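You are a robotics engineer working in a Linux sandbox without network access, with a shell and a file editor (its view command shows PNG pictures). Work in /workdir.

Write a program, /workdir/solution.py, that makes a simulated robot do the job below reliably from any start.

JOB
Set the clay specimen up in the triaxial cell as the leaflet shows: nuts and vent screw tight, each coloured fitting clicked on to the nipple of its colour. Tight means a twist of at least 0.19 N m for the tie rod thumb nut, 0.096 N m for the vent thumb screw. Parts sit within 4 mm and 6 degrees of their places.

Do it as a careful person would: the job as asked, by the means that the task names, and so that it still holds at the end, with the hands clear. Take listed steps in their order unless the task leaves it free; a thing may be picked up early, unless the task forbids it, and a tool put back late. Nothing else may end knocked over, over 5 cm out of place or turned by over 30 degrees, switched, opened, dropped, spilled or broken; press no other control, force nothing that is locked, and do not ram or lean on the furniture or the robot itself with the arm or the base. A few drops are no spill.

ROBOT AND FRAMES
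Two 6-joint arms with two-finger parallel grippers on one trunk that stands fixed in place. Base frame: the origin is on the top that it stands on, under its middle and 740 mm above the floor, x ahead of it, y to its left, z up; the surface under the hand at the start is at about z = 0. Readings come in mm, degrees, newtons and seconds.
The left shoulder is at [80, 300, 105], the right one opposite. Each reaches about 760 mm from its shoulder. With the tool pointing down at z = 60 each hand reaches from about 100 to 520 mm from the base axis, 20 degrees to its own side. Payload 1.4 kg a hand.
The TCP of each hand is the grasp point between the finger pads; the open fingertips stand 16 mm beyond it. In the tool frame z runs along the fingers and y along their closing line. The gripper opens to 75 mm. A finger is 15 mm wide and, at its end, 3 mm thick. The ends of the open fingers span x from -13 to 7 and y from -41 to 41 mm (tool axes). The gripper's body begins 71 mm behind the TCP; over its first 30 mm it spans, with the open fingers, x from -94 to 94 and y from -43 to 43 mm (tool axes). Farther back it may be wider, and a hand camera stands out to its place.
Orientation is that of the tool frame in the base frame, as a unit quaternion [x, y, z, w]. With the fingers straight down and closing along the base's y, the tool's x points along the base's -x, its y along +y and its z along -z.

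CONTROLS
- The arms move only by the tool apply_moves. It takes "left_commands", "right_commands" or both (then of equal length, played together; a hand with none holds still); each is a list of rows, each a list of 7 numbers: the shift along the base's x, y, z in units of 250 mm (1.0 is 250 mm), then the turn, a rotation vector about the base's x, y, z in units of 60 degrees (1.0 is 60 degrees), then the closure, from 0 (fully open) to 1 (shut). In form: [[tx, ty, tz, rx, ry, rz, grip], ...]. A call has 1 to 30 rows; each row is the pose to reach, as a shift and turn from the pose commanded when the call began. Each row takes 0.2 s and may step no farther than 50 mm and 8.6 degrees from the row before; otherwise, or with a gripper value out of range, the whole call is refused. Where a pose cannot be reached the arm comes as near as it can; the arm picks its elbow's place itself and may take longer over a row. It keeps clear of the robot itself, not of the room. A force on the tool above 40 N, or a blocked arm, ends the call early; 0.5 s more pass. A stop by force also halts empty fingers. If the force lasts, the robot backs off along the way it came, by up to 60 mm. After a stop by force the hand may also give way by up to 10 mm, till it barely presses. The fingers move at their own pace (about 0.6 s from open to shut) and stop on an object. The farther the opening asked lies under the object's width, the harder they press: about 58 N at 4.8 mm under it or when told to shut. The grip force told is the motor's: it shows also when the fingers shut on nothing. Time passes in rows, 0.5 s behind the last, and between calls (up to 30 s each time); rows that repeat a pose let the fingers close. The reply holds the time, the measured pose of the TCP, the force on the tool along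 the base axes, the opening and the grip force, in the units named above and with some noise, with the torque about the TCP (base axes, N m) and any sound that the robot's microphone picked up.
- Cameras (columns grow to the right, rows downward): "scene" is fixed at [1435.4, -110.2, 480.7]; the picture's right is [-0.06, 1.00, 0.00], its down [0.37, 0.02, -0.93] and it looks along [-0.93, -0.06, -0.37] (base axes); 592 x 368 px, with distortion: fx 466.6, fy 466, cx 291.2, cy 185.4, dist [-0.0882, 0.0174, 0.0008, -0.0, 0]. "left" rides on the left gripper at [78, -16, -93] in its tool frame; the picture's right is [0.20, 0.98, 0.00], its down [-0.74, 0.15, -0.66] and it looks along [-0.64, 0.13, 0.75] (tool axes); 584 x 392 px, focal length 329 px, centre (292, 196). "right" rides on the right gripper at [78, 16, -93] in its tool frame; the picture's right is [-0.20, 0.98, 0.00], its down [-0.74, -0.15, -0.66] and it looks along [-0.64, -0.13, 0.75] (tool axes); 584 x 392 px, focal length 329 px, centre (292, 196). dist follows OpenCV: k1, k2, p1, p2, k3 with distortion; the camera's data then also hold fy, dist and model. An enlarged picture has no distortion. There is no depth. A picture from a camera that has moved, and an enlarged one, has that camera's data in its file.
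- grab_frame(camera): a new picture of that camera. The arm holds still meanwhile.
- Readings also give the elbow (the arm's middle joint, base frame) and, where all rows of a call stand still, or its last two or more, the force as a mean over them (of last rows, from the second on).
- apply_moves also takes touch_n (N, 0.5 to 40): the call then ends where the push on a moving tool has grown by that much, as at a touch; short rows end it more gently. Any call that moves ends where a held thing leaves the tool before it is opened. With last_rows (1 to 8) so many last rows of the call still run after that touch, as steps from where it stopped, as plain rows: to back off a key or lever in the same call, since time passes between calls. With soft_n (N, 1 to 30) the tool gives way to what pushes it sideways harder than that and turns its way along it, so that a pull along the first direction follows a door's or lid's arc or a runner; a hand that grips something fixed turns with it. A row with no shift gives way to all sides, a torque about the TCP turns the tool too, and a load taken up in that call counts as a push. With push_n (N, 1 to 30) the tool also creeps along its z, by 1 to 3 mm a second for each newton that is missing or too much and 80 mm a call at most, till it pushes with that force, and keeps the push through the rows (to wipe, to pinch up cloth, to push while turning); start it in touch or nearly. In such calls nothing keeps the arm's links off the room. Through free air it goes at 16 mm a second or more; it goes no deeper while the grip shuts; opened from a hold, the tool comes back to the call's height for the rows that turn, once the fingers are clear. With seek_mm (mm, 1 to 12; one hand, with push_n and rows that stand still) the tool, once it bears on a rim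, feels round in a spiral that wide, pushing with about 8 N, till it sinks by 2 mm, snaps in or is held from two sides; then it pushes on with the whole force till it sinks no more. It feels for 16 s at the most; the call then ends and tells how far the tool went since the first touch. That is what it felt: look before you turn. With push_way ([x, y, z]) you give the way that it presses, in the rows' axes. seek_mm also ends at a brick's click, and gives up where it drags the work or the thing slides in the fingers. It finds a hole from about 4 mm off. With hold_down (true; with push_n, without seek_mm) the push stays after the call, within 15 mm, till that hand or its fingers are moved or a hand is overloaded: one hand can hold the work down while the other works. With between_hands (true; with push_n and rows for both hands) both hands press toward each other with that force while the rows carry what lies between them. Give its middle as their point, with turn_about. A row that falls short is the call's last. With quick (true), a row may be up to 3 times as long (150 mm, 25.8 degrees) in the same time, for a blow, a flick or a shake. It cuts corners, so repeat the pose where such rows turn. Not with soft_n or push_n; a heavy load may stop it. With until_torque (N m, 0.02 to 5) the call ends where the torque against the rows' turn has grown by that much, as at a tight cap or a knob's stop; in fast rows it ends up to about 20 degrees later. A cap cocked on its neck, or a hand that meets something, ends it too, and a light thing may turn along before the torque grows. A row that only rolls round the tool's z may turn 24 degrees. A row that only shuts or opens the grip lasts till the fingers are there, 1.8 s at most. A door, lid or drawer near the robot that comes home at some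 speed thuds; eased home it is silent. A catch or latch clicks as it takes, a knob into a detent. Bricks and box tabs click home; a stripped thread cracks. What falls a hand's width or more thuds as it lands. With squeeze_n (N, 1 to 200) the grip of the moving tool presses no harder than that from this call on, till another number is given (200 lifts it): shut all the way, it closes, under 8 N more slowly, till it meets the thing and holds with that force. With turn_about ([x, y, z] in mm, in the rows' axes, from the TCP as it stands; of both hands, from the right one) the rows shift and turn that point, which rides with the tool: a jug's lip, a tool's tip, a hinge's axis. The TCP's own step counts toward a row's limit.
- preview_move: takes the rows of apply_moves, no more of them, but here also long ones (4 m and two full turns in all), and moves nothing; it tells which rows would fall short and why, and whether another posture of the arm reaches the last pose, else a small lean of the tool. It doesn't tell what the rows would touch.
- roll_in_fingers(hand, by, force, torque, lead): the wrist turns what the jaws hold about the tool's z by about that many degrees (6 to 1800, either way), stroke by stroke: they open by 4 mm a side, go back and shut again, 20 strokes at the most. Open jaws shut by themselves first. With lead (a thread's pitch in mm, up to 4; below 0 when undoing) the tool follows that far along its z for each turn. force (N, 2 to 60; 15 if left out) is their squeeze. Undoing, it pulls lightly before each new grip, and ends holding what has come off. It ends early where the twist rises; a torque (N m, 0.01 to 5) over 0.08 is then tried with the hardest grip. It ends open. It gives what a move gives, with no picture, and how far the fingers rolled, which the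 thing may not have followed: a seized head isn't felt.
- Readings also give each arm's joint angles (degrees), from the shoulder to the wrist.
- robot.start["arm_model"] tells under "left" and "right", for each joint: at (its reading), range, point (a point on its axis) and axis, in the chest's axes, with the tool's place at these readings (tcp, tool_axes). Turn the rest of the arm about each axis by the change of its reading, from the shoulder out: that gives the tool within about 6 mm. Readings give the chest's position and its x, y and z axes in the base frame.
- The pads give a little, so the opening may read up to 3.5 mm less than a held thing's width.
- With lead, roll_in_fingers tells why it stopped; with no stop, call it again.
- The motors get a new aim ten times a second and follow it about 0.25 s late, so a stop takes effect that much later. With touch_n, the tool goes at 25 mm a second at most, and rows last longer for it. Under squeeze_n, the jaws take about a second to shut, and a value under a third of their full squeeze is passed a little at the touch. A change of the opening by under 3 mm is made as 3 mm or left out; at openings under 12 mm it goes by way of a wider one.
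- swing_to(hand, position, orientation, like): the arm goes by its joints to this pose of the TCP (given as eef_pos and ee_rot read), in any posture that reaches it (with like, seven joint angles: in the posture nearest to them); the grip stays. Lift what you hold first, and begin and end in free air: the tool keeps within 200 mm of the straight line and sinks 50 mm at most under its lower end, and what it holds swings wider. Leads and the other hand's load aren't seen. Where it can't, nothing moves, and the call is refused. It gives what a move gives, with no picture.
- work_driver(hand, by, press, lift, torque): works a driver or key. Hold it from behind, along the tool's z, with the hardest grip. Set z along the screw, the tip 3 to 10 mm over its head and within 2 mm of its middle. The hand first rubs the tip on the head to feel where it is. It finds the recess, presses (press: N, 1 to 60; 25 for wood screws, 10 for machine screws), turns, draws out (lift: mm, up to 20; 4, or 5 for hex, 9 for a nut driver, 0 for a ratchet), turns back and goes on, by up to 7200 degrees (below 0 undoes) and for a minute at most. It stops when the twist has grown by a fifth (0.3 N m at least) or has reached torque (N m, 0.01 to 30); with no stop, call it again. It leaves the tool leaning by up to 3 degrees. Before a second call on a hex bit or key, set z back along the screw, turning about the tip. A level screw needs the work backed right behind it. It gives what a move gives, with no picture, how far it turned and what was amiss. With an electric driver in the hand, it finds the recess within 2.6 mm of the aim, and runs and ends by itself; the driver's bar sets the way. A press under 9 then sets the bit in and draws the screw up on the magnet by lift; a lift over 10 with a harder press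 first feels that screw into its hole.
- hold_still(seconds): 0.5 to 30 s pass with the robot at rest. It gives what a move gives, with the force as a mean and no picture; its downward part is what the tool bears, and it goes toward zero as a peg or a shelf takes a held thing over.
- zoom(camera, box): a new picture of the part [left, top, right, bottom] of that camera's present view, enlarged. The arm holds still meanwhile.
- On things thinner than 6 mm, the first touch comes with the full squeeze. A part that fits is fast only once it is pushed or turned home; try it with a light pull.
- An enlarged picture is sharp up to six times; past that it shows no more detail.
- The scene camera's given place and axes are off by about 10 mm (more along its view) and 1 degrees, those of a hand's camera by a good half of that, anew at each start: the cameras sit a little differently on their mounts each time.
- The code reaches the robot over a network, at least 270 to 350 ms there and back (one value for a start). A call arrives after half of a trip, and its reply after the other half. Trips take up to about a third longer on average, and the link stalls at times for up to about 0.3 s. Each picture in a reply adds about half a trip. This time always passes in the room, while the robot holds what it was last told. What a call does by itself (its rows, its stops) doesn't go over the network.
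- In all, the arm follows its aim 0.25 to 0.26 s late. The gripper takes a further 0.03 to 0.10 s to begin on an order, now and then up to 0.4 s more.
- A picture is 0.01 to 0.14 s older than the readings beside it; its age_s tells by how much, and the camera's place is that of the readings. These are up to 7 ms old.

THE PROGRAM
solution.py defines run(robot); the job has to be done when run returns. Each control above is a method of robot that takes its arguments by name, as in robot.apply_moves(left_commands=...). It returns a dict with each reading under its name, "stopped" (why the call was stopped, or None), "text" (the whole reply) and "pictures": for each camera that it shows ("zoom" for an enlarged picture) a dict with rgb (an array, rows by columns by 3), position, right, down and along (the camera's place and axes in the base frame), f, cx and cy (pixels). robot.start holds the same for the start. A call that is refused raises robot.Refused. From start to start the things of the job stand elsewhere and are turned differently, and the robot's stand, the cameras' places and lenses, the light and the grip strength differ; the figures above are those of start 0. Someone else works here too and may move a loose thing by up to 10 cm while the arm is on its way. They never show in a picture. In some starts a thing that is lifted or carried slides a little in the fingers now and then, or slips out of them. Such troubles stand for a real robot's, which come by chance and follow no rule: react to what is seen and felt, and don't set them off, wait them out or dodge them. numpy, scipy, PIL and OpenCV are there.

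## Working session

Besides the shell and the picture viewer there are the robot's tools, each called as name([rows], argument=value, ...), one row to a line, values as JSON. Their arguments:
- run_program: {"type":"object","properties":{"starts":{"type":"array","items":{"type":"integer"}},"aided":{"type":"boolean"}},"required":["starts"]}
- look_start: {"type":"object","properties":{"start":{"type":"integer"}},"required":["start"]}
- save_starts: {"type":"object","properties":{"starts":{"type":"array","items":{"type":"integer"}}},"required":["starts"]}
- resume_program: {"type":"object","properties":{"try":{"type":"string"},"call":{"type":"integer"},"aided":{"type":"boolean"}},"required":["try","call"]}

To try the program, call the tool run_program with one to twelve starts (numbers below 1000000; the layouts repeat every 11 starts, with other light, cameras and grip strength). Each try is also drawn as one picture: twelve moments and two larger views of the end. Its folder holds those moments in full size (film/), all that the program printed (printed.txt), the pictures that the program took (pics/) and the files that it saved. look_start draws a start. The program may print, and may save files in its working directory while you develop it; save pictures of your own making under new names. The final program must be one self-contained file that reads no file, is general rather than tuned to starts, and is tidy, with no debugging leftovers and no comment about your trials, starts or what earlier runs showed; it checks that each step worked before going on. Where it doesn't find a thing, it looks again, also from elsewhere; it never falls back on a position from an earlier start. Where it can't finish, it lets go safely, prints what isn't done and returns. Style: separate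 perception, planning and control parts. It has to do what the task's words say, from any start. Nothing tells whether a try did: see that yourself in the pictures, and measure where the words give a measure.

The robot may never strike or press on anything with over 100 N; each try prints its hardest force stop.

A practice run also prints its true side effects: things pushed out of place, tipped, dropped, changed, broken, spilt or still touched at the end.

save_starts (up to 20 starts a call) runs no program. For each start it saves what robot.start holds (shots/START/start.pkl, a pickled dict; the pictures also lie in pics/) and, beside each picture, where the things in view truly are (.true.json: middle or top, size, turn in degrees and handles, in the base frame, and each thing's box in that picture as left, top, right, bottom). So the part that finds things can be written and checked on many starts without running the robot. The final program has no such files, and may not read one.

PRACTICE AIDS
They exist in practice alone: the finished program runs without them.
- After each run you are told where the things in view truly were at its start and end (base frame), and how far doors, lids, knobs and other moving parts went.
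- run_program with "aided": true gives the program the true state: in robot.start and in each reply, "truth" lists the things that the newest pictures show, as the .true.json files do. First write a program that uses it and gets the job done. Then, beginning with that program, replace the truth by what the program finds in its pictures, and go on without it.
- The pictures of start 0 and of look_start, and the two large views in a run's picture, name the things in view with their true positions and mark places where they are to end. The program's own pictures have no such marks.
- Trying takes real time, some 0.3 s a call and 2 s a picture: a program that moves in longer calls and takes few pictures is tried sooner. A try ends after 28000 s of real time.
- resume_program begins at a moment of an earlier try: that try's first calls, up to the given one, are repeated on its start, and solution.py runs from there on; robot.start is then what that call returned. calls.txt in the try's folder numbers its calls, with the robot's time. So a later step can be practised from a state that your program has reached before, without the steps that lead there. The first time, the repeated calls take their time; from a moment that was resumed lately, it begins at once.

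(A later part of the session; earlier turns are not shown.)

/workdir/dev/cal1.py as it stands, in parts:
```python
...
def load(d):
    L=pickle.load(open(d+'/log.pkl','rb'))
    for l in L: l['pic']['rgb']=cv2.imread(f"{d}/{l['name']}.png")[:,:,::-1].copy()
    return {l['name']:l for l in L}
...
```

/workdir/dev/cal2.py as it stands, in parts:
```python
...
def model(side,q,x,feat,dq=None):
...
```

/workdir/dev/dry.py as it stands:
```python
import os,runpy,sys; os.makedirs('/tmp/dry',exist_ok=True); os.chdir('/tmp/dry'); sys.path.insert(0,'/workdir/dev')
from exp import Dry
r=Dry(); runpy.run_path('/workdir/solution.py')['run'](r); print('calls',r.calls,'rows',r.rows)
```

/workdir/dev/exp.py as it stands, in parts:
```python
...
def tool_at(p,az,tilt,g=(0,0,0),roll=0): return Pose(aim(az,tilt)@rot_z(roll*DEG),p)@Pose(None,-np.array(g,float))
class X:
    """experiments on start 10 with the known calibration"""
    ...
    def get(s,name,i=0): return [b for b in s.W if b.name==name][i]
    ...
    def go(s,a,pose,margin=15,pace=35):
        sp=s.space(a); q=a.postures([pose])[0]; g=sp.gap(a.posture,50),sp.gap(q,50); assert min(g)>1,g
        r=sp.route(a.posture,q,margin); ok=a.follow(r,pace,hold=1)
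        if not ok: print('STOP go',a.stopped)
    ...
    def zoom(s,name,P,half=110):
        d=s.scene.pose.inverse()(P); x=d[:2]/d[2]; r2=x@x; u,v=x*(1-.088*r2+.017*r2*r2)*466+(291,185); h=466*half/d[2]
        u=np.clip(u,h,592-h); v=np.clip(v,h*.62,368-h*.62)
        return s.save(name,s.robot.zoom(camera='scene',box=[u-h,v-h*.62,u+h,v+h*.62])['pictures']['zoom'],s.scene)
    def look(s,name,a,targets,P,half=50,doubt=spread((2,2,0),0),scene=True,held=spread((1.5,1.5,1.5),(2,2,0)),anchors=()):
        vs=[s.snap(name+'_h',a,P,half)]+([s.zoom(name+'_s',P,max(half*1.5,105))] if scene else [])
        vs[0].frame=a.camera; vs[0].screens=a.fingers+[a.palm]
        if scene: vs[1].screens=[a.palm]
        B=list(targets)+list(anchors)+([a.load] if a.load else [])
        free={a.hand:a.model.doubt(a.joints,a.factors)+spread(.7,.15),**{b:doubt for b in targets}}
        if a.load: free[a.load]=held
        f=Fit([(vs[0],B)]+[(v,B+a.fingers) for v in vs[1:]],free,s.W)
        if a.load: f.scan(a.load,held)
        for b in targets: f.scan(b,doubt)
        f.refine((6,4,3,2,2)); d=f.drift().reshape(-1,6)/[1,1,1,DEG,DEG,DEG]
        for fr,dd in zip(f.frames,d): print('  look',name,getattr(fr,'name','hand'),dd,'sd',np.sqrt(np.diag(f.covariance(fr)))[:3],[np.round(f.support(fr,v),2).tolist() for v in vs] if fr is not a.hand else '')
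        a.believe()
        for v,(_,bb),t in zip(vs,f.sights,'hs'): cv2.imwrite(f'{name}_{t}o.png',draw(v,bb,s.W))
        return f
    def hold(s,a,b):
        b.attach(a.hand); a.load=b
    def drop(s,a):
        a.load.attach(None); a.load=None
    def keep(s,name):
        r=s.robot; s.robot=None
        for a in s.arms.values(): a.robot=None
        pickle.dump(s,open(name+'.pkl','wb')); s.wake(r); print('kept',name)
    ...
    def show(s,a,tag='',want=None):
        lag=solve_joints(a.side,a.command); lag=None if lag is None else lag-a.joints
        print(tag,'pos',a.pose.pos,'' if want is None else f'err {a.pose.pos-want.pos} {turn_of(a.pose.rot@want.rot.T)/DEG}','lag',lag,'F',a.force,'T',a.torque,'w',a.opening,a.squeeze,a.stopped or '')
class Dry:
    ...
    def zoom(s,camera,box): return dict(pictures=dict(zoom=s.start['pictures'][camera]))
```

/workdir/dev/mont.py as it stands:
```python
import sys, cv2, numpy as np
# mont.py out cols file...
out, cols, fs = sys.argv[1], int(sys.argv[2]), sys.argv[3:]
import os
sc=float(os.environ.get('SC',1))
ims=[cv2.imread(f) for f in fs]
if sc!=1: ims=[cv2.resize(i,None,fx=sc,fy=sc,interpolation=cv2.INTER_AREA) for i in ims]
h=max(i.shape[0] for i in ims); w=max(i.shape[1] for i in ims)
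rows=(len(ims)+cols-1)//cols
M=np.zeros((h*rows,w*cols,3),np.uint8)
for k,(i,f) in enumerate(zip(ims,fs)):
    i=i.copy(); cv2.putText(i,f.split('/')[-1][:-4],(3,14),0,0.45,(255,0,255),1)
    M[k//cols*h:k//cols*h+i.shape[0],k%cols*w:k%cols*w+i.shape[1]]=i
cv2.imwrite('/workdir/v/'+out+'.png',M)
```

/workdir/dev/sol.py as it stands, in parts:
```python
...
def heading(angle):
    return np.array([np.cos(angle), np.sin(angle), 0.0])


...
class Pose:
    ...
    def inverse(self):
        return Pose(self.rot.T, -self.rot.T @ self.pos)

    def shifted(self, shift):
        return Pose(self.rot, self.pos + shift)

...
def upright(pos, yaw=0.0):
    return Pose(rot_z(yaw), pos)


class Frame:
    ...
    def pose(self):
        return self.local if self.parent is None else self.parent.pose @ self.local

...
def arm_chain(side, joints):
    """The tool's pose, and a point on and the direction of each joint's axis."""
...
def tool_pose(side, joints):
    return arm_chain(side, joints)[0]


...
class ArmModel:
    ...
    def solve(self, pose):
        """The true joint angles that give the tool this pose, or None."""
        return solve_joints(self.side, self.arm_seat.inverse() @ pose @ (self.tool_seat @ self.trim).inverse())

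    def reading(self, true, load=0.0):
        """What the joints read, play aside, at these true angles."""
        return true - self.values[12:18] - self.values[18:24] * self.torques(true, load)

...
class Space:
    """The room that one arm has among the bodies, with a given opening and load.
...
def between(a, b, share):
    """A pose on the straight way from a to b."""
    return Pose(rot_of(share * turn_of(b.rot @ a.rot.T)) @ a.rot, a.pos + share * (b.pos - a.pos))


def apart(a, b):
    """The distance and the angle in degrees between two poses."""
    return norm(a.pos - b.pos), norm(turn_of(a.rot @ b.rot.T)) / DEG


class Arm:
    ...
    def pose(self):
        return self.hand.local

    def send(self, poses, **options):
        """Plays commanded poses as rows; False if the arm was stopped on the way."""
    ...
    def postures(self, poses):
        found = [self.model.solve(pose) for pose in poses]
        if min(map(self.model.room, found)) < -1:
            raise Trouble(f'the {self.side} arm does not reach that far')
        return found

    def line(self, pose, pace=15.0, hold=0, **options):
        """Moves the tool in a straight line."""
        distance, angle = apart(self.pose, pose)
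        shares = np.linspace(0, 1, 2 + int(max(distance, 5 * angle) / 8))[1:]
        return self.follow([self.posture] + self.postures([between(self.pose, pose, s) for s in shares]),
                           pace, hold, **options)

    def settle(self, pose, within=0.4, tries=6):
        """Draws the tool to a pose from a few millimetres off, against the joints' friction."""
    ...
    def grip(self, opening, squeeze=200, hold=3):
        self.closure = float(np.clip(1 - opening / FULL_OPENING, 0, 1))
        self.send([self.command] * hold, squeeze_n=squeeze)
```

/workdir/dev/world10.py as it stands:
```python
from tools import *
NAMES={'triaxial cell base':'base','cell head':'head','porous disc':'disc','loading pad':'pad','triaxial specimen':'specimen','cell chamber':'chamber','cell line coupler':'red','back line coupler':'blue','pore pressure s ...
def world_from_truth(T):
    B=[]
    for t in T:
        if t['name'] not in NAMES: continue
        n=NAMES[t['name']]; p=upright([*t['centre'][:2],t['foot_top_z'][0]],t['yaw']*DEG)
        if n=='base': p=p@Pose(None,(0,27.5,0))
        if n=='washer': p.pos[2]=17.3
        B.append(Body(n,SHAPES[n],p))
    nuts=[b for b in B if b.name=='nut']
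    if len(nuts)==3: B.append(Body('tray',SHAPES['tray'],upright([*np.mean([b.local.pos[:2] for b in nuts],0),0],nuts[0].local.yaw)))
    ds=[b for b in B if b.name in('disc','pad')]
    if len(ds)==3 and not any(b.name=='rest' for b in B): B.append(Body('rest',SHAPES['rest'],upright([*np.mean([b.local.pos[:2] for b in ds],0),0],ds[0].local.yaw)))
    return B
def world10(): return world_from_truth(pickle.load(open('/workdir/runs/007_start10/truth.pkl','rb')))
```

```bash
cd /workdir/dev; cat >> exp.py <<'E'
def best_az(x,a,p,tilt,g,opening,lifts=(0,),load=None,skip=(),azs=range(-180,180,5),off=0,by_hand=(),cap=25):
    res=[]; sp=Space(a.model,[b for b in x.W if b not in skip],opening,load,by_hand=by_hand)
    for az in azs:
        qs=[a.model.solve(tool_at(p+UP*h+off*heading((az+90)*DEG),az,tilt,g)) for h in lifts]; room=min(map(a.model.room,qs))
        if room>3:
            gap=min(sp.gap(q,cap) for q in qs); res.append((gap/cap+min(room,20)/40-max(abs(q[5]) for q in qs)/600,az,gap,room))
    r=max(res); print('  best az',np.round(r,2)); return r[1]
def pick(x,a,b,h,tilt,g,opening,squeeze=200,up=40,az=None,off=0,half=45,back=0,lift=None):
    if az is None: az=best_az(x,a,b.pose.pos+UP*h,tilt,g,opening,(0,up),skip=[b],off=off,by_hand=[None])
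    tool=lambda: tool_at(b.pose.pos+UP*h+off*heading((az+90)*DEG),az,tilt,g)
    d=UP*up-back*heading(az*DEG)
    a.grip(opening); x.go(a,tool().shifted(d)); x.look(f'pick{b.name[:4]}{x.n}',a,[b],b.pose.pos+UP*h*.7,half); x.n+=1
    a.settle(tool().shifted(d),1.0); a.line(tool(),10); a.settle(tool()); x.show(a,'at '+b.name,tool())
    a.grip(0,squeeze,hold=6); x.show(a,'gripped',tool()); x.hold(a,b)
    b.local.pos[1]=round(b.local.pos[1]/42)*42
    a.line(a.pose.shifted(UP*(lift or up)),10); x.show(a,'lifted')
    return az
def hover_for(a,goal):
    """tool pose that puts the load at goal (keeping the load's present yaw)"""
    return upright(goal,a.load.pose.yaw)@a.load.local.inverse()
def sounds(a): return [l for l in a.text.split('\n') if not l.startswith(('left_','right_','chest','clock','left j','right j','stops so'))]
E
cat > ../solution.py <<'E'
import sys; sys.path.insert(0,'/workdir/dev')
from exp import *
def run(robot):
    x=X(robot); a=x.L; base=x.get('base')
    for c in NIPPLES:
        b=x.get(c); h=FITTING_HEIGHT[c]-10; tilt=15; g=(0,0,2)
        pick(x,a,b,h,tilt,g,40)
        N=base.pose([*NIPPLES[c],NIPPLE_TOP])
        az=best_az(x,a,N+UP*(h-13),tilt,g,34,(0,30),skip=[b])
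        x.go(a,tool_at(N+UP*(h+25),az,tilt,g),10)
        a.line(hover_for(a,N+UP*6),8)
        for k in range(2):
            x.look(f'{c}{k}',a,[],N,55,anchors=[base]); T=hover_for(a,N+UP*(6,3)[k]); a.settle(T,.3); x.show(a,'over',T)
        a.line(hover_for(a,N-UP*8),3); x.show(a,'on'); print('foot',b.pose.pos-N,b.pose.lean/DEG,sounds(a))
        for f in (5,12,20,30):
            a.send([a.command]*8,push_n=f,push_way=[0,0,-1]); a.command=a.read; x.show(a,f'push{f}'); print('foot',b.pose.pos-N,b.pose.lean/DEG,sounds(a))
            if 'click' in a.text: break
        x.zoom(f'{c}_end',N)
        a.grip(34); x.drop(a); x.show(a,'open'); a.line(a.pose.shifted(UP*50)); x.zoom(f'{c}_free',N)
    x.keep('s1')
E
python3 dry.py | tail -22
```

```text
at yellow pos [450.73 171.49  42.08] err [-0.02  0.17  0.14] [-0.03  0.01  0.  ] lag [-0.  0.  0.  0.  0.  0.] F [0.2 0.1 0.1] T [-0.02  0.02  0.03] w 40.0 0.1 
gripped pos [450.73 171.49  42.08] err [-0.02  0.17  0.14] [-0.03  0.01  0.  ] lag [-0.  0.  0.  0.  0.  0.] F [0.2 0.1 0.1] T [-0.02  0.02  0.03] w 0.0 0.1 
lifted pos [450.54 171.13  81.87]  lag [ 0.  0. -0.  0.  0.  0.] F [0.2 0.1 0.1] T [-0.02  0.02  0.03] w 0.0 0.1 
  best az [  0.97 -40.    13.09  17.93]
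  look yellow0 hand [ 0.65  1.13  0.54 -0.03  0.05  0.01] sd [0.74 0.57 0.7 ] 
  look yellow0 yellow [ 1.06 -3.25 -2.27  2.89 -0.65  0.01] sd [1.33 0.98 0.9 ] [[0.0, 0.0], [0.74, 14.0]]
over pos [406.29  -7.55  89.58] err [-0.01  0.02 -0.05] [ 0.01  0.01 -0.  ] lag [ 0.  0. -0.  0.  0.  0.] F [0.2 0.1 0.1] T [-0.02  0.02  0.03] w 0.0 0.1 
  look yellow1 hand [ 0.52  0.96 -0.12  0.    0.01 -0.01] sd [0.73 0.54 0.49] 
  look yellow1 yellow [ 1.42 -4.54 -2.64  4.44  0.09  0.02] sd [1.33 0.96 0.78] [[0.0, 0.0], [0.73, 16.0]]
over pos [402.38 -14.85  88.37] err [ 0.01 -0.01  0.02] [-0. -0. -0.] lag [-0.  0. -0.  0.  0.  0.] F [0.2 0.1 0.1] T [-0.02  0.02  0.03] w 0.0 0.1 
on pos [402.31 -14.77  77.17]  lag [-0.  0.  0.  0.  0.  0.] F [0.2 0.1 0.1] T [-0.02  0.02  0.03] w 0.0 0.1 
foot [-0.09  0.09 -8.18] 0.0471415829623406 ['']
push5 pos [402.31 -14.77  77.17]  lag [0. 0. 0. 0. 0. 0.] F [0.2 0.1 0.1] T [-0.02  0.02  0.03] w 0.0 0.1 
foot [-0.09  0.09 -8.18] 0.0471415829623406 ['']
push12 pos [402.31 -14.77  77.17]  lag [0. 0. 0. 0. 0. 0.] F [0.2 0.1 0.1] T [-0.02  0.02  0.03] w 0.0 0.1 
foot [-0.09  0.09 -8.18] 0.0471415829623406 ['']
push20 pos [402.31 -14.77  77.17]  lag [0. 0. 0. 0. 0. 0.] F [0.2 0.1 0.1] T [-0.02  0.02  0.03] w 0.0 0.1 
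foot [-0.09  0.09 -8.18] 0.0471415829623406 ['']
push30 pos [402.31 -14.77  77.17]  lag [0. 0. 0. 0. 0. 0.] F [0.2 0.1 0.1] T [-0.02  0.02  0.03] w 0.0 0.1 
foot [-0.09  0.09 -8.18] 0.0471415829623406 ['']
open pos [402.31 -14.77  77.17]  lag [0. 0. 0. 0. 0. 0.] F [0.2 0.1 0.1] T [-0.02  0.02  0.03] w 34.0 0.1 
  best az [  1.5  -25.    25.    21.74]Traceback (most recent call last):
  File "/workdir/dev/dry.py", line 3, in <module>
    r=Dry(); runpy.run_path('/workdir/solution.py')['run'](r); print('calls',r.calls,'rows',r.rows)
             ~~~~~~~~~~~~~~~~~~~~~~~~~~~~~~~~~~~~~~~~~~~~~^^^
  File "/workdir/solution.py", line 7, in run
    pick(x,a,b,h,tilt,g,40)
    ~~~~^^^^^^^^^^^^^^^^^^^
  File "/workdir/dev/exp.py", line 105, in pick
    a.grip(opening); x.go(a,tool().shifted(d)); x.look(f'pick{b.name[:4]}{x.n}',a,[b],b.pose.pos+UP*h*.7,half); x.n+=1
                     ~~~~^^^^^^^^^^^^^^^^^^^^^
  File "/workdir/dev/exp.py", line 25, in go
    sp=s.space(a); q=a.postures([pose])[0]; g=sp.gap(a.posture,50),sp.gap(q,50); assert min(g)>1,g
                                                                                        ^^^^^^^^
AssertionError: (np.float64(0.9197527780991734), np.float64(13.992590140877317))
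```

```bash
cd /workdir/dev; sed -i "s/        vs=\[s.snap(name+'_h'/        if isinstance(s.robot,Dry): return\n        vs=[s.snap(name+'_h'/" exp.py; python3 dry.py | grep -E 'best|calls|Error|kept'
```

```text
  best az [  1.5  -20.    25.    29.65]
  best az [  0.97 -40.    13.09  17.92]
  best az [  1.5  -25.    25.    22.05]Traceback (most recent call last):
  File "/workdir/dev/dry.py", line 3, in <module>
    r=Dry(); runpy.run_path('/workdir/solution.py')['run'](r); print('calls',r.calls,'rows',r.rows)
             ~~~~~~~~~~~~~~~~~~~~~~~~~~~~~~~~~~~~~~~~~~~~~^^^
  File "/workdir/solution.py", line 9, in run
    az=best_az(x,a,N+UP*(h-13),tilt,g,34,(0,30),skip=[b])
  File "/workdir/dev/exp.py", line 101, in best_az
    r=max(res); print('  best az',np.round(r,2)); return r[1]
ValueError: max() iterable argument is empty
```

run_program(starts=[10])

```text
start 10: the program crashed; ended at 63 s after 47 calls; force stops 0; side effects: tx base is still touched; picture: runs/014_start10/film.png
truly, at the start (base frame, mm): triaxial cell base middle [409.0, -94.0, 99.0], turned 145.0 degrees; porous disc middle [815.0, -264.0, 20.0], turned 128.0 degrees; porous disc middle [772.0, -209.0, 20.0], turned 128.0 degrees; triaxial specimen middle [648.0, -73.0, 38.0], turned 166.0 degrees; loading pad middle [729.0, -154.0, 24.0], turned 128.0 degrees; cell chamber middle [545.0, -268.0, 71.0], turned 119.0 degrees; cell head middle [668.0, -375.0, 18.0], turned 141.0 degrees; loading ram middle [123.0, 129.0, 53.0], turned 121.0 degrees; tie rod thumb nut middle [217.0, -26.0, 16.0], turned 121.0 degrees; tie rod thumb nut middle [186.0, 25.0, 16.0], turned 121.0 degrees; tie rod thumb nut middle [155.0, 76.0, 16.0], turned 121.0 degrees; vent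 thumb screw middle [183.0, 166.0, 35.0], turned 121.0 degrees; cell line coupler middle [400.0, 222.0, 17.0], turned 120.0 degrees; back line coupler middle [493.0, 89.0, 17.0], turned 119.0 degrees; pore pressure sensor middle [453.0, 174.0, 25.0], turned 161.0 degrees; leaflet middle [466.0, -519.0, 133.0], turned 124.0 degrees
truly, at the end (base frame, mm): triaxial cell base middle [409.0, -94.0, 99.0], turned 145.0 degrees; porous disc middle [815.0, -264.0, 20.0], turned 128.0 degrees; porous disc middle [772.0, -209.0, 20.0], turned 128.0 degrees; triaxial specimen middle [648.0, -73.0, 38.0], turned 166.0 degrees; loading pad middle [729.0, -154.0, 24.0], turned 128.0 degrees; cell chamber middle [545.0, -268.0, 71.0], turned 119.0 degrees; cell head middle [668.0, -375.0, 18.0], turned 141.0 degrees; tie rod washer middle [277.0, 10.0, 19.0], turned 121.0 degrees; tie rod washer middle [246.0, 61.0, 19.0], turned 121.0 degrees; tie rod washer middle [215.0, 112.0, 19.0], turned 121.0 degrees; loading ram middle [123.0, 129.0, 53.0], turned 121.0 degrees; tie rod thumb nut middle [217.0, -26.0, 16.0], turned 121.0 degrees; tie rod thumb nut middle [186.0, 25.0, 16.0], turned 121.0 degrees; vent thumb screw middle [183.0, 166.0, 35.0], turned 121.0 degrees; cell line coupler middle [400.0, 222.0, 17.0], turned 120.0 degrees; back line coupler middle [493.0, 89.0, 17.0], turned 119.0 degrees
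k yellow0 yellow [-0.27 -0.9   0.23  0.73 -1.83 -0.  ] sd [1.11 0.6  0.45] [[0.0, 0.0], [0.93, 112.0]]
over pos [407.14  -4.01  87.83] err [-0.13 -0.76  0.62] [ 0.04 -0.14 -0.04] lag [-0.06  0.29 -0.23  0.02 -0.16 -0.23] F [-0.9  1.2 -0.1] T [-0.03 -0.02  0.01] w 20.1 53.2 
  look yellow1 hand [ 0.19  0.24 -0.85 -0.02  0.    0.12] sd [0.67 0.37 0.13] 
  look yellow1 yellow [-0.77 -0.36 -0.56  0.07 -0.03  0.  ] sd [1.1  0.6  0.37] [[0.0, 0.0], [0.93, 113.0]]
over pos [406.87  -3.08  89.23] err [ 0.47 -0.01  4.46] [-0.23 -0.2   0.08] lag [-0.06  0.08 -0.36  0.05  0.2   0.15] F [ 1.7 -1.3  0.8] T [ 0.01  0.05 -0.01] w 20.1 53.4 
on pos [406.4   -2.67  81.06]  lag [ 0.02  0.44  0.94 -1.    0.12  0.  ] F [ 1.7 -1.9  4.6] T [0.07 0.05 0.01] w 20.1 53.0 
foot [ 0.15  0.2  -0.7 ] 0.34638833926603557 []
push5 pos [406.22  -2.43  80.82]  lag [0. 0. 0. 0. 0. 0.] F [ 2.41 -2.4   6.21] T [ 0.1   0.1  -0.01] w 20.1 53.2 
foot [ 0.17  0.27 -0.91] 0.7126129109129302 []
push12 pos [405.71  -2.06  80.15]  lag [0. 0. 0. 0. 0. 0.] F [ 1.32 -1.33 10.01] T [0.12 0.07 0.02] w 20.1 53.1 
foot [ 0.08  0.24 -1.54] 1.4919275716113922 []
push20 pos [405.06  -1.31  78.81]  lag [0. 0. 0. 0. 0. 0.] F [-1.15  0.61 15.44] T [0.16 0.14 0.05] w 20.1 53.0 
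foot [ 0.2   0.34 -2.77] 2.8423185632448993 []
push30 pos [405.01  -1.23  76.74]  lag [0. 0. 0. 0. 0. 0.] F [-4.09  2.96 23.27] T [0.33 0.14 0.09] w 20.1 53.4 
foot [ 1.04 -0.34 -4.69] 4.458358654745226 []
open pos [410.77  -5.69  37.59]  lag [-0.11 -4.81 -1.05  3.76  0.11 -0.04] F [-0.36  0.49 13.86] T [ 0.    0.2  -0.06] w 33.9 0.1 
  best az [  1.5  -25.    25.    21.95]
Traceback (most recent call last):
  File "solution.py", line 7, in run
    pick(x,a,b,h,tilt,g,40)
    ~~~~^^^^^^^^^^^^^^^^^^^
  File "/workdir/dev/exp.py", line 106, in pick
    a.grip(opening); x.go(a,tool().shifted(d)); x.look(f'pick{b.name[:4]}{x.n}',a,[b],b.pose.pos+UP*h*.7,half); x.n+=1
                     ~~~~^^^^^^^^^^^^^^^^^^^^^
  File "/workdir/dev/exp.py", line 25, in go
    sp=s.space(a); q=a.postures([pose])[0]; g=sp.gap(a.posture,50),sp.gap(q,50); assert min(g)>1,g
                                                                                        ^^^^^^^^
AssertionError: (np.float64(-0.6272202120594983), np.float64(13.964198385427892))
```

```bash
cd /workdir; head -12 runs/014*/printed.txt | cut -c1-230; cd runs/014_start10; python3 ../../dev/mont.py a 3 pickyell0_ho.png pickyell0_so.png yellow0_ho.png yellow1_so.png yellow_end.png yellow_free.png; mv v/a.png /workdir/v/ 2>/dev/null
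```

```text
  best az [  1.5  -20.    25.    29.65]
  look pickyell0 hand [-0.18 -0.78  0.34  0.08  0.01  0.09] sd [0.75 0.03 0.11] 
  look pickyell0 yellow [-1.24  0.53 -0.    0.   -0.   -0.  ] sd [0.17 0.04 0.  ] [[0.0, 0.0], [0.83, 127.0]]
at yellow pos [453.71 173.46  42.36] err [0.2  0.19 0.43] [ 0.09  0.11 -0.09] lag [ 0.07  0.01  0.1  -0.17 -0.1   0.19] F [-0.3  0.4 -0.3] T [0.01 0.   0.  ] w 39.9 0.0 
gripped pos [453.62 173.15  42.  ] err [ 0.11 -0.12  0.07] [ 0.07  0.04 -0.12] lag [ 0.02  0.11 -0.07  0.04 -0.13  0.16] F [0.3  0.07 0.24] T [-0.01 -0.01 -0.04] w 20.1 53.2 
lifted pos [452.52 172.99  75.75]  lag [ 0.07 -0.66 -0.36  0.21  0.04  0.04] F [-0.8  0.3 -1.3] T [-0.02 -0.05  0.05] w 20.1 52.8 
  best az [  0.97 -40.    13.09  17.92]
  look yellow0 hand [ 0.15 -0.1   0.3  -0.09 -0.05 -0.09] sd [0.68 0.36 0.1 ] 
  look yellow0 yellow [-0.27 -0.9   0.23  0.73 -1.83 -0.  ] sd [1.11 0.6  0.45] [[0.0, 0.0], [0.93, 112.0]]
over pos [407.14  -4.01  87.83] err [-0.13 -0.76  0.62] [ 0.04 -0.14 -0.04] lag [-0.06  0.29 -0.23  0.02 -0.16 -0.23] F [-0.9  1.2 -0.1] T [-0.03 -0.02  0.01] w 20.1 53.2 
  look yellow1 hand [ 0.19  0.24 -0.85 -0.02  0.    0.12] sd [0.67 0.37 0.13] 
  look yellow1 yellow [-0.77 -0.36 -0.56  0.07 -0.03  0.  ] sd [1.1  0.6  0.37] [[0.0, 0.0], [0.93, 113.0]]
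```

View /workdir/v/a.png

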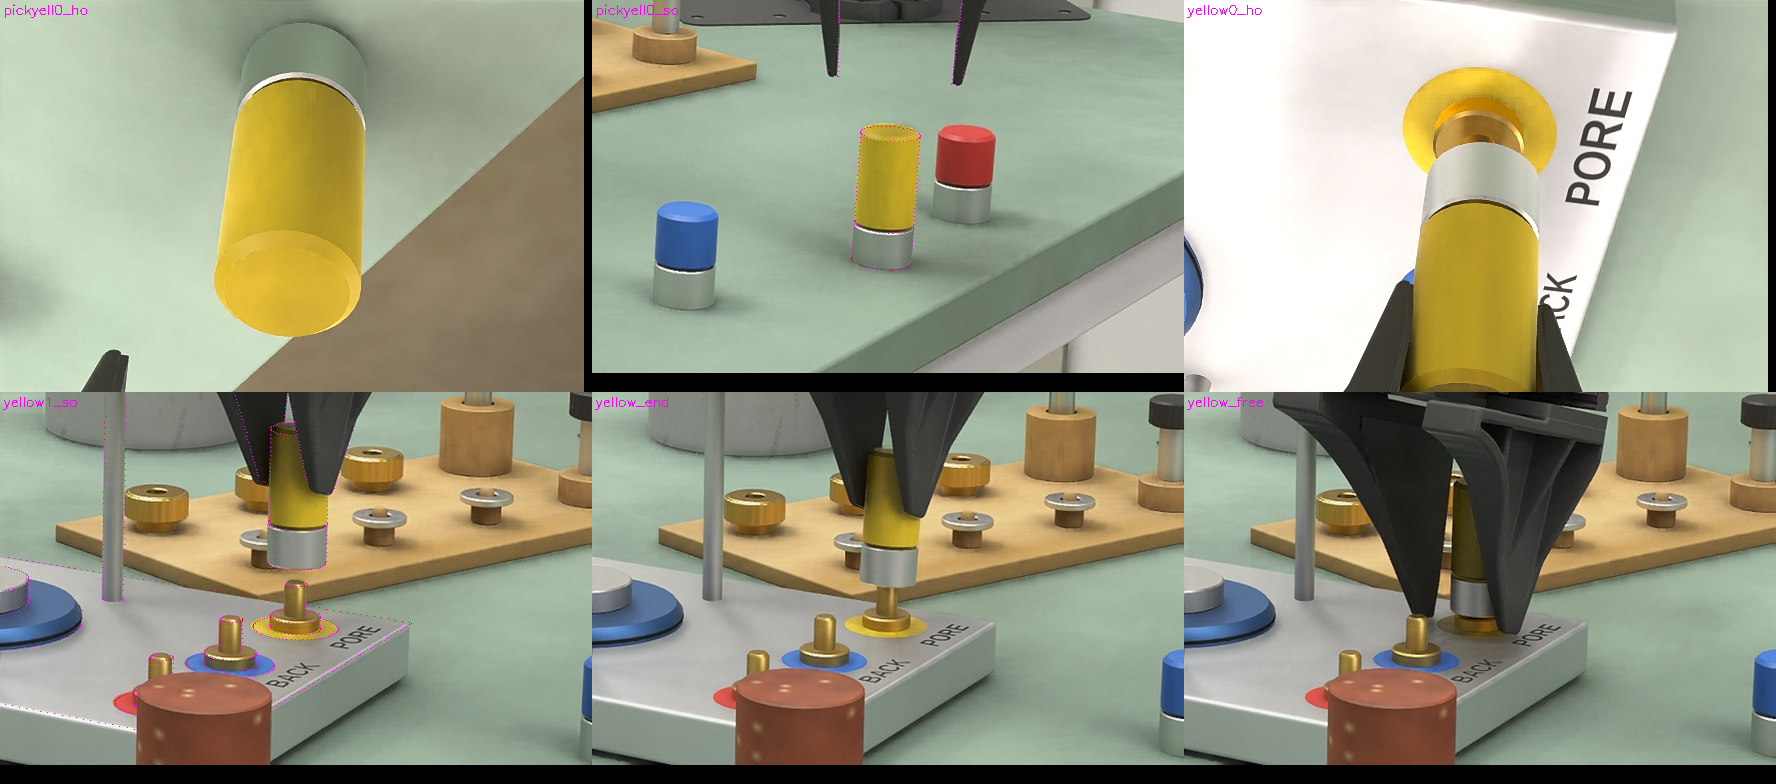

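```bash
cd /workdir; sed -i 's/vs\[0\].screens=a.fingers+\[a.palm\]/vs[0].screens=a.fingers/' dev/exp.py; cat >> dev/exp.py <<'E'
STIFF=np.array([80,80,80,10,10,10.])
def jac(a,point):
    T,P,A=arm_chain(a.side,a.joints); p=a.read((a.pose.inverse())(point))
    return np.c_[np.cross(A,p-P)/1000,A]     # rows: joints; tau = J @ (F, M)
def press(a,pose,point,F,M=(0,0,0),K=STIFF,hold=2,**k):
    q=a.model.reading(a.postures([pose])[0],a.weight)+jac(a,point)@np.r_[F,M]/K/DEG
    T=tool_pose(a.side,q); d,an=apart(a.command,T); n=1+int(max(d/8,an/2))
    return a.send([between(a.command,T,(i+1)/n) for i in range(n)]+[T]*hold,**k)
def taus(a): return -jac(a,a.pose.pos)@np.r_[a.force,a.torque]
E
cat > solution.py <<'E'
import sys; sys.path.insert(0,'/workdir/dev')
from exp import *
def run(robot):
    x=X(robot); a=x.L; base=x.get('base')
    for c in NIPPLES:
        b=x.get(c); h=FITTING_HEIGHT[c]-10; tilt=25; g=(0,0,2)
        pick(x,a,b,h,tilt,g,40)
        N=base.pose([*NIPPLES[c],NIPPLE_TOP])
        az=best_az(x,a,N+UP*(h-13),tilt,g,34,(0,30),skip=[b])
        x.go(a,tool_at(N+UP*(h+25),az,tilt,g),10)
        a.line(hover_for(a,N+UP*8),8)
        for k in range(2):
            x.look(f'{c}{k}',a,[],N,55,anchors=[base]); T=hover_for(a,N+UP*(6,2)[k]); a.settle(T,.3); x.show(a,'over',T)
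        for f in (1,2,4,8,14,20,28,36):
            T=hover_for(a,np.r_[N[:2],b.pose.pos[2]-1]); press(a,T,b.pose.pos,[0,0,-f]); x.show(a,f'push{f}'); print('   foot',b.pose.pos-N,round(b.pose.lean/DEG,2),'tau',taus(a),sounds(a))
            if 'click' in a.text or a.stopped: break
        x.zoom(f'{c}_end',N)
        press(a,a.pose,b.pose.pos,[0,0,0]); x.show(a,'unloaded'); print('   foot',b.pose.pos-N)
        a.grip(34); x.drop(a); x.show(a,'open'); a.line(a.pose.shifted(UP*50)); x.zoom(f'{c}_free',N)
    x.keep('s1')
E
python3 dev/dry.py | grep -E 'best|calls|Error|kept'
```

```text
  best az [  1.5  -20.    25.    44.84]
  best az [  0.99 -40.    12.43  36.49]
  best az [  1.5  -25.    25.    41.36]Traceback (most recent call last):
  File "/workdir/dev/dry.py", line 3, in <module>
    r=Dry(); runpy.run_path('/workdir/solution.py')['run'](r); print('calls',r.calls,'rows',r.rows)
             ~~~~~~~~~~~~~~~~~~~~~~~~~~~~~~~~~~~~~~~~~~~~~^^^
  File "/workdir/solution.py", line 7, in run
    pick(x,a,b,h,tilt,g,40)
    ~~~~^^^^^^^^^^^^^^^^^^^
  File "/workdir/dev/exp.py", line 106, in pick
    a.grip(opening); x.go(a,tool().shifted(d)); x.look(f'pick{b.name[:4]}{x.n}',a,[b],b.pose.pos+UP*h*.7,half); x.n+=1
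                     ~~~~^^^^^^^^^^^^^^^^^^^^^
  File "/workdir/dev/exp.py", line 25, in go
    sp=s.space(a); q=a.postures([pose])[0]; g=sp.gap(a.posture,50),sp.gap(q,50); assert min(g)>1,g
                                                                                        ^^^^^^^^
AssertionError: (np.float64(-200.61693534916006), np.float64(12.686523800272946))
```

```bash
cd /workdir; sed -i "s/^def press(a,pose,point,F,M=(0,0,0),K=STIFF,hold=2,\*\*k):/&\n    if isinstance(a.robot,Dry): F=M=(0,0,0)/" dev/exp.py; python3 dev/dry.py | grep -E 'best|calls|Error|kept'
```

```text
  best az [  1.5  -20.    25.    44.84]
  best az [  0.99 -40.    12.43  36.49]
  best az [  1.5  -25.    25.    41.36]
  best az [  0.81 -50.     8.04  31.13]
  best az [  1.5  -15.    25.    51.02]Traceback (most recent call last):
  File "/workdir/dev/dry.py", line 3, in <module>
    r=Dry(); runpy.run_path('/workdir/solution.py')['run'](r); print('calls',r.calls,'rows',r.rows)
             ~~~~~~~~~~~~~~~~~~~~~~~~~~~~~~~~~~~~~~~~~~~~~^^^
  File "/workdir/solution.py", line 9, in run
    az=best_az(x,a,N+UP*(h-13),tilt,g,34,(0,30),skip=[b])
  File "/workdir/dev/exp.py", line 101, in best_az
    r=max(res); print('  best az',np.round(r,2)); return r[1]
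ValueError: max() iterable argument is empty
```

```bash
cd /workdir; sed -i "s/tilt=25; g/tilt=dict(yellow=25,blue=30,red=38)[c]; g/" solution.py; python3 dev/dry.py | grep -E 'best|calls|Error|kept'
```

```text
  best az [  1.5  -20.    25.    44.84]
  best az [  0.99 -40.    12.43  36.49]
  best az [  1.5  -25.    25.    50.29]
  best az [  0.82 -35.     8.28  41.85]
  best az [  1.5  -15.    25.    39.58]
  best az [  0.82 -55.     8.55  45.68]
kept s1
calls 65 rows 227
```

run_program(starts=[10])

```text
start 10: the program ran to its end; ended at 169 s after 119 calls; force stops 0; side effects: none; picture: runs/015_start10/film.png
truly, at the start (base frame, mm): triaxial cell base middle [409.0, -94.0, 99.0], turned 145.0 degrees; porous disc middle [815.0, -264.0, 20.0], turned 128.0 degrees; porous disc middle [772.0, -209.0, 20.0], turned 128.0 degrees; triaxial specimen middle [648.0, -73.0, 38.0], turned 166.0 degrees; loading pad middle [729.0, -154.0, 24.0], turned 128.0 degrees; cell chamber middle [545.0, -268.0, 71.0], turned 119.0 degrees; cell head middle [668.0, -375.0, 18.0], turned 141.0 degrees; loading ram middle [123.0, 129.0, 53.0], turned 121.0 degrees; tie rod thumb nut middle [217.0, -26.0, 16.0], turned 121.0 degrees; tie rod thumb nut middle [186.0, 25.0, 16.0], turned 121.0 degrees; tie rod thumb nut middle [155.0, 76.0, 16.0], turned 121.0 degrees; vent thumb screw middle [183.0, 166.0, 35.0], turned 121.0 degrees; cell line coupler middle [400.0, 222.0, 17.0], turned 120.0 degrees; back line coupler middle [493.0, 89.0, 17.0], turned 119.0 degrees; pore pressure sensor middle [453.0, 174.0, 25.0], turned 161.0 degrees; leaflet middle [466.0, -519.0, 133.0], turned 124.0 degrees
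truly, at the end (base frame, mm): triaxial cell base middle [409.0, -94.0, 99.0], turned 145.0 degrees; porous disc middle [815.0, -264.0, 20.0], turned 128.0 degrees; porous disc middle [772.0, -209.0, 20.0], turned 128.0 degrees; triaxial specimen middle [648.0, -73.0, 38.0], turned 166.0 degrees; loading pad middle [729.0, -154.0, 24.0], turned 128.0 degrees; cell chamber middle [545.0, -268.0, 71.0], turned 119.0 degrees; cell head middle [668.0, -375.0, 18.0], turned 141.0 degrees; tie rod washer middle [277.0, 10.0, 19.0], turned 121.0 degrees; tie rod washer middle [246.0, 61.0, 19.0], turned 121.0 degrees; tie rod washer middle [215.0, 112.0, 19.0], turned 121.0 degrees; loading ram middle [123.0, 129.0, 53.0], turned 121.0 degrees; tie rod thumb nut middle [217.0, -26.0, 16.0], turned 121.0 degrees; tie rod thumb nut middle [186.0, 25.0, 16.0], turned 121.0 degrees; tie rod thumb nut middle [155.0, 76.0, 16.0], turned 121.0 degrees; vent thumb screw middle [183.0, 166.0, 35.0], turned 121.0 degrees; cell line coupler middle [447.0, -81.0, 33.0], turned -106.0 degrees
0]]
over pos [481.8  -56.83  58.54] err [-11.95   6.18 -12.03] [ 1.16 -0.6  -0.01] lag [ 0.03 -0.73 -0.59 -2.09  0.98 -0.19] F [-4.7  4.1  0. ] T [-0.05  0.01  0.03] w 20.1 53.3 
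  look red1 hand [ 0.11 -0.04 -0.01 -0.02 -0.16  0.08] sd [0.06 0.03 0.1 ] 
  look red1 red [-0.07 -0.11 -0.02 -0.04  0.06 -0.  ] sd [0.12 0.15 0.06] [[0.8, 143.0], [0.89, 80.0]]
over pos [481.7  -56.83  58.49] err [-11.95   6.17  -8.1 ] [ 1.13 -0.84 -0.01] lag [ 0.03 -0.73 -0.59 -2.09  0.98 -0.19] F [-4.7  4.1  0. ] T [-0.05  0.01  0.03] w 20.1 53.3 
push1 pos [481.42 -57.59  52.49]  lag [-0.27  0.67 -0.43 -2.07 -0.    0.04] F [-6.    4.9   2.23] T [-0.01 -0.08  0.02] w 20.1 52.9 
   foot [-13.22   6.28 -12.11] 3.0 tau [-0.08  0.9  -0.89 -1.51 -0.07  0.11] []
push2 pos [481.06 -57.51  51.48]  lag [-0.28  1.31  0.52 -2.49 -0.06 -0.07] F [-3.31  2.09  6.26] T [ 0.06 -0.05  0.04] w 20.1 53.2 
   foot [-13.56   6.31 -13.12] 2.89 tau [-0.27  3.16  1.25 -0.35 -0.08  0.03] []
push4 pos [480.66 -57.29  50.88]  lag [-0.3   2.28  0.72 -1.38 -0.23 -0.23] F [-3.7   2.07  8.27] T [ 0.02 -0.05  0.01] w 20.1 53.1 
   foot [-13.95   6.5  -13.73] 2.84 tau [-0.45  4.25  1.89 -0.21 -0.01  0.03] []
push8 pos [480.48 -57.48  50.01]  lag [-0.33  3.34  2.51 -0.11 -0.43 -0.16] F [-2.07  0.41 13.58] T [0.07 0.   0.  ] w 20.1 53.0 
   foot [-14.23   6.42 -14.6 ] 3.18 tau [-0.57  7.12  4.12  0.69 -0.03 -0.  ] []
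push14 pos [479.38 -57.57  47.97]  lag [-0.39  5.5   4.01  2.51 -0.6  -0.19] F [-3.82  2.17 18.7 ] T [ 0.02 -0.08  0.01] w 20.1 53.1 
   foot [-15.47   6.37 -16.63] 3.49 tau [-0.46  9.8   5.36  0.63 -0.13  0.02] []
push20 pos [478.   -56.23  43.68]  lag [-0.5   7.46  5.72  4.62 -0.96  0.06] F [-5.31  3.22 23.85] T [-0.07 -0.16  0.02] w 20.1 52.9 
   foot [-17.03   8.01 -20.91] 4.25 tau [-0.55 12.51  6.71  0.69 -0.15 -0.  ] []
push28 pos [480.67 -57.31  51.65]  lag [0. 0. 0. 0. 0. 0.] F [ 0.7 -1.   3.3] T [0.1  0.04 0.05] w 20.1 53.3 stopped in row 6 (left hand): the arm was blocked; the commanded pose is now the measured one
   foot [-13.81   6.68 -12.95] 2.99 tau [-0.12  1.72  1.29  0.46 -0.05 -0.04] ['stopped in row 6 (left hand): the arm was blocked; the commanded pose is now the measured one']
unloaded pos [480.64 -57.36  51.96]  lag [ 0.02  0.08 -0.06  0.06  0.04 -0.03] F [-2.68  2.58  2.24] T [ 0.02 -0.07  0.01] w 20.1 52.7 
   foot [-13.83   6.6  -12.65]
open pos [479.38 -57.73  50.68]  lag [ 0.04  0.09 -0.27  0.11  0.5   0.19] F [-0.84  0.81  1.09] T [ 0.03 -0.05  0.03] w 33.9 0.1 
kept s1
```

```bash
cd /workdir; cat runs/015*/printed.txt | grep -vE '^(at|gripped|lifted)' | cut -c1-200 | head -60; cd runs/015_start10; python3 ../../dev/mont.py a 3 yellow1_ho.png blue1_ho.png red1_ho.png  yellow_end.png blue_end.png red_free.png
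```

```text
  best az [  1.5  -20.    25.    44.84]
  look pickyell0 hand [-1.98 -0.65  0.33  0.06  0.07  0.07] sd [0.19 0.03 0.11] 
  look pickyell0 yellow [-1.08  0.54 -0.    0.    0.   -0.  ] sd [0.17 0.03 0.  ] [[0.89, 318.0], [0.86, 131.0]]
  best az [  0.99 -40.    12.43  36.96]
  look yellow0 hand [ 0.34  0.4   0.44  0.08  0.15 -0.02] sd [0.08 0.06 0.06] 
  look yellow0 yellow [-0.1   0.18  0.34  0.1  -1.3  -0.  ] sd [0.13 0.05 0.07] [[0.96, 154.0], [0.91, 114.0]]
over pos [408.1   -3.53  89.53] err [-0.21 -1.16  1.85] [-0.09 -0.3  -0.15] lag [-0.05  0.34 -0.08 -0.13 -0.17  0.07] F [-0.4 -1.1  0.7] T [0.01 0.02 0.  ] w 20.1 53.0 
  look yellow1 hand [ 1.33 -0.6  -0.63 -0.78 -0.84  0.09] sd [0.06 0.05 0.07] 
  look yellow1 yellow [ 0.    0.03  0.11  0.11 -0.41 -0.  ] sd [0.14 0.05 0.07] [[0.99, 157.0], [0.94, 117.0]]
over pos [408.24  -1.84  82.22] err [ 0.2   0.38 -1.33] [ 0.05  0.12 -0.23] lag [ 0.07 -0.27 -0.41  0.23  0.07 -0.02] F [ 1.  -0.8 -0.1] T [0.   0.   0.01] w 20.1 53.3 
push1 pos [407.61  -1.05  80.7 ]  lag [0.04 0.22 0.35 0.05 0.07 0.06] F [-0.96  0.94  0.31] T [-0.03 -0.03  0.01] w 20.1 53.3 
   foot [-0.64  1.33 -0.87] 0.37 tau [ 0.04  0.15 -0.2  -0.25 -0.01 -0.  ] []
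push2 pos [407.71  -0.75  80.54]  lag [ 0.01  0.55  0.87  0.1  -0.02  0.07] F [ 0.43 -0.41  3.18] T [ 0.04  0.04 -0.03] w 20.1 53.0 
   foot [-0.53  1.69 -1.02] 0.4 tau [-0.04  1.36  1.11  0.3   0.02  0.02] []
push4 pos [407.3   -0.57  79.79]  lag [0.1  1.41 0.88 1.29 0.14 0.16] F [ 1.   -1.69  5.3 ] T [0.05 0.06 0.  ] w 20.1 53.3 
   foot [-0.88  1.81 -1.77] 0.29 tau [-0.28  2.3   2.1   0.73  0.11 -0.04] []
push8 pos [406.68  -0.19  78.9 ]  lag [0.1  2.75 1.7  2.88 0.24 0.03] F [-0.5   0.11  8.55] T [-0.01  0.    0.02] w 20.1 52.8 
   foot [-1.58  2.22 -2.66] 0.39 tau [-0.09  3.76  2.63  0.49  0.06 -0.04] []
push14 pos [405.55  -0.15  77.51]  lag [-0.15  4.52  3.16  4.99  0.3  -0.18] F [-0.21 -0.02 14.64] T [-0.06 -0.06  0.  ] w 20.1 53.2 
   foot [-2.88  2.39 -4.07] 0.68 tau [-0.07  6.52  4.71  1.04  0.07 -0.03] []
push20 pos [404.4    0.6   76.25]  lag [-0.01  6.38  4.69  6.73  0.5  -0.16] F [-1.56  1.59 19.15] T [-0.07 -0.07  0.  ] w 20.1 52.9 
   foot [-4.25  3.3  -5.33] 1.06 tau [ 0.07  8.44  5.6   0.84  0.03 -0.01] []
push28 pos [402.55   2.49  68.46]  lag [-0.04  8.33  6.05  9.54  0.6  -0.29] F [-1.2   1.28 25.87] T [-0.14 -0.08 -0.03] w 20.1 53.3 
   foot [ -6.67   5.73 -13.14] 2.12 tau [ 0.04 11.37  7.77  1.33  0.1  -0.01] []
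push36 pos [406.41  -1.02  79.37]  lag [0. 0. 0. 0. 0. 0.] F [ 0.1  -0.17 37.45] T [0.04 0.   0.05] w 20.1 52.7 stopped in row 7 (left hand): the arm was blocked; the commanded pose is now the measure
   foot [-1.52  1.06 -2.17] 0.23 tau [ 0.02 16.49 12.11  2.7   0.05 -0.09] ['stopped in row 7 (left hand): the arm was blocked; the commanded pose is now the measured one']
unloaded pos [406.44  -1.08  79.69]  lag [-0.06  0.03  0.07 -0.05 -0.03 -0.01] F [-1.11  1.05  3.62] T [ 0.   -0.03 -0.02] w 20.1 52.7 
   foot [-1.48  1.   -1.86]
open pos [405.23   0.36  72.82]  lag [-0.08 -0.67 -0.3  -0.03 -0.09  0.03] F [-0.63  0.16  1.14] T [-0.05 -0.07  0.02] w 33.9 0.0 
  best az [  1.5  -25.    25.    49.26]
  look pickblue1 hand [-1.37  0.72 -0.06  0.57  0.   -0.14] sd [0.16 0.04 0.1 ] 
  look pickblue1 blue [-0.62 -0.74 -0.   -0.    0.   -0.  ] sd [0.12 0.11 0.  ] [[0.82, 262.0], [0.86, 116.0]]
  best az [  0.82 -35.     8.28  41.06]
  look blue0 hand [ 0.96 -0.45  0.25 -0.45  0.06  0.49] sd [0.11 0.05 0.07] 
  look blue0 blue [ 0.23  0.45  0.7   2.1  -1.35 -0.  ] sd [0.14 0.13 0.11] [[1.0, 18.0], [0.94, 75.0]]
over pos [443.09 -25.06  55.78] err [ -7.57   7.59 -15.08] [3.53 5.39 0.18] lag [ 0.09 -1.73  0.04 -2.37  0.39 -0.01] F [-0.5  0.2  1. ] T [0.04 0.03 0.  ] w 19.8 52.9 
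  look blue1 hand [ 0.26 -0.1  -0.06 -0.19 -0.19  0.24] sd [0.11 0.05 0.07] 
  look blue1 blue [-0.07  0.    0.19  0.67 -0.23  0.  ] sd [0.14 0.13 0.11] [[0.94, 17.0], [0.95, 75.0]]
over pos [442.82 -24.99  55.71] err [ -7.51   7.59 -10.94] [3.66 5.78 0.2 ] lag [ 0.09 -1.73  0.04 -2.37  0.39 -0.01] F [-0.5  0.2  1. ] T [0.04 0.03 0.  ] w 19.8 52.9 
push1 pos [441.96 -24.3   51.53]  lag [ 0.15  0.01  1.22 -3.62  0.6  -0.08] F [-1.46  0.99  6.24] T [-0.05  0.09  0.  ] w 19.8 52.9 
   foot [ -9.66   9.07 -13.19] 3.43 tau [-0.11  2.9   1.58  0.08  0.11 -0.05] []
push2 pos [441.46 -24.28  50.8 ]  lag [ 0.11  0.93  1.23 -3.01  0.56 -0.03] F [-3.22  3.01  7.36] T [-0.01  0.1   0.01] w 19.8 53.0 
   foot [-10.01   8.99 -13.91] 3.05 tau [ 0.09  3.27  1.22 -0.46  0.02 -0.02] []
push4 pos [441.48 -23.85  50.31]  lag [ 0.1   1.66  1.71 -2.09  0.41 -0.16] F [-1.56  1.74 10.77] T [-0.01  0.12  0.  ] w 19.8 53.2 
   foot [ -9.98   9.46 -14.4 ] 3.07 tau [ 0.15  5.    2.89  0.29  0.01 -0.03] []
push8 pos [440.9  -23.88  49.42]  lag [ 0.04  2.99  2.65 -0.2   0.38 -0.05] F [-4.25  3.55 13.15] T [-0.16  0.03 -0.03] w 19.8 52.5 
   foot [-10.58   9.5  -15.29] 3.18 tau [-0.09  6.14  2.98 -0.08  0.13 -0.03] []
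push14 pos [440.29 -23.94  47.91]  lag [-0.01  4.8   4.46  2.16  0.32 -0.15] F [-4.12  3.83 19.29] T [-0.2   0.02  0.03] w 19.8 53.6 
   foot [-11.32   9.54 -16.81] 3.54 tau [ 0.12  9.11  5.    0.41  0.06 -0.09] []
push20 pos [438.02 -22.1   39.92]  lag [ 0.05  6.18  5.85  4.34  0.36 -0.21] F [-4.19  3.87 24.55] T [-0.18 -0.04  0.  ] w 19.8 53.2 
   foot [-14.01  11.72 -24.8 ] 4.78 tau [ 0.08 11.55  6.58  0.72  0.02 -0.04] []
push28 pos [440.67 -24.82  51.07]  lag [0. 0. 0. 0. 0. 0.] F [ 0.5 -0.6  3.3] T [0.05 0.   0.01] w 19.8 52.4 stopped in row 6 (left hand): the arm was blocked; the commanded pose is now the measured o
   foot [-10.69   8.41 -13.64] 2.77 tau [-0.05  1.6   1.28  0.43 -0.02 -0.  ] ['stopped in row 6 (left hand): the arm was blocked; the commanded pose is now the measured one']
unloaded pos [440.73 -24.9   51.37]  lag [-0.06  0.02  0.08 -0.05  0.03  0.03] F [-0.91  1.38  3.1 ] T [-0.01  0.02 -0.01] w 19.8 53.2 
   foot [-10.63   8.32 -13.34]
open pos [437.9  -22.17  41.99]  lag [-0.04 -0.99 -0.04 -0.68 -0.06  0.02] F [-1.21  1.41  0.53] T [-0.01 -0.03  0.04] w 33.6 0.1 
  best az [  1.5  -15.    25.    40.32]
  look pickred2 hand [-1.38 -0.04 -0.18  0.74  0.22 -0.53] sd [0.16 0.03 0.13] 
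  look pickred2 red [-1.21 -1.21 -0.   -0.   -0.    0.  ] sd [0.14 0.11 0.  ] [[0.76, 240.0], [0.85, 111.0]]
  best az [  0.8  -20.     8.34  43.72]
```

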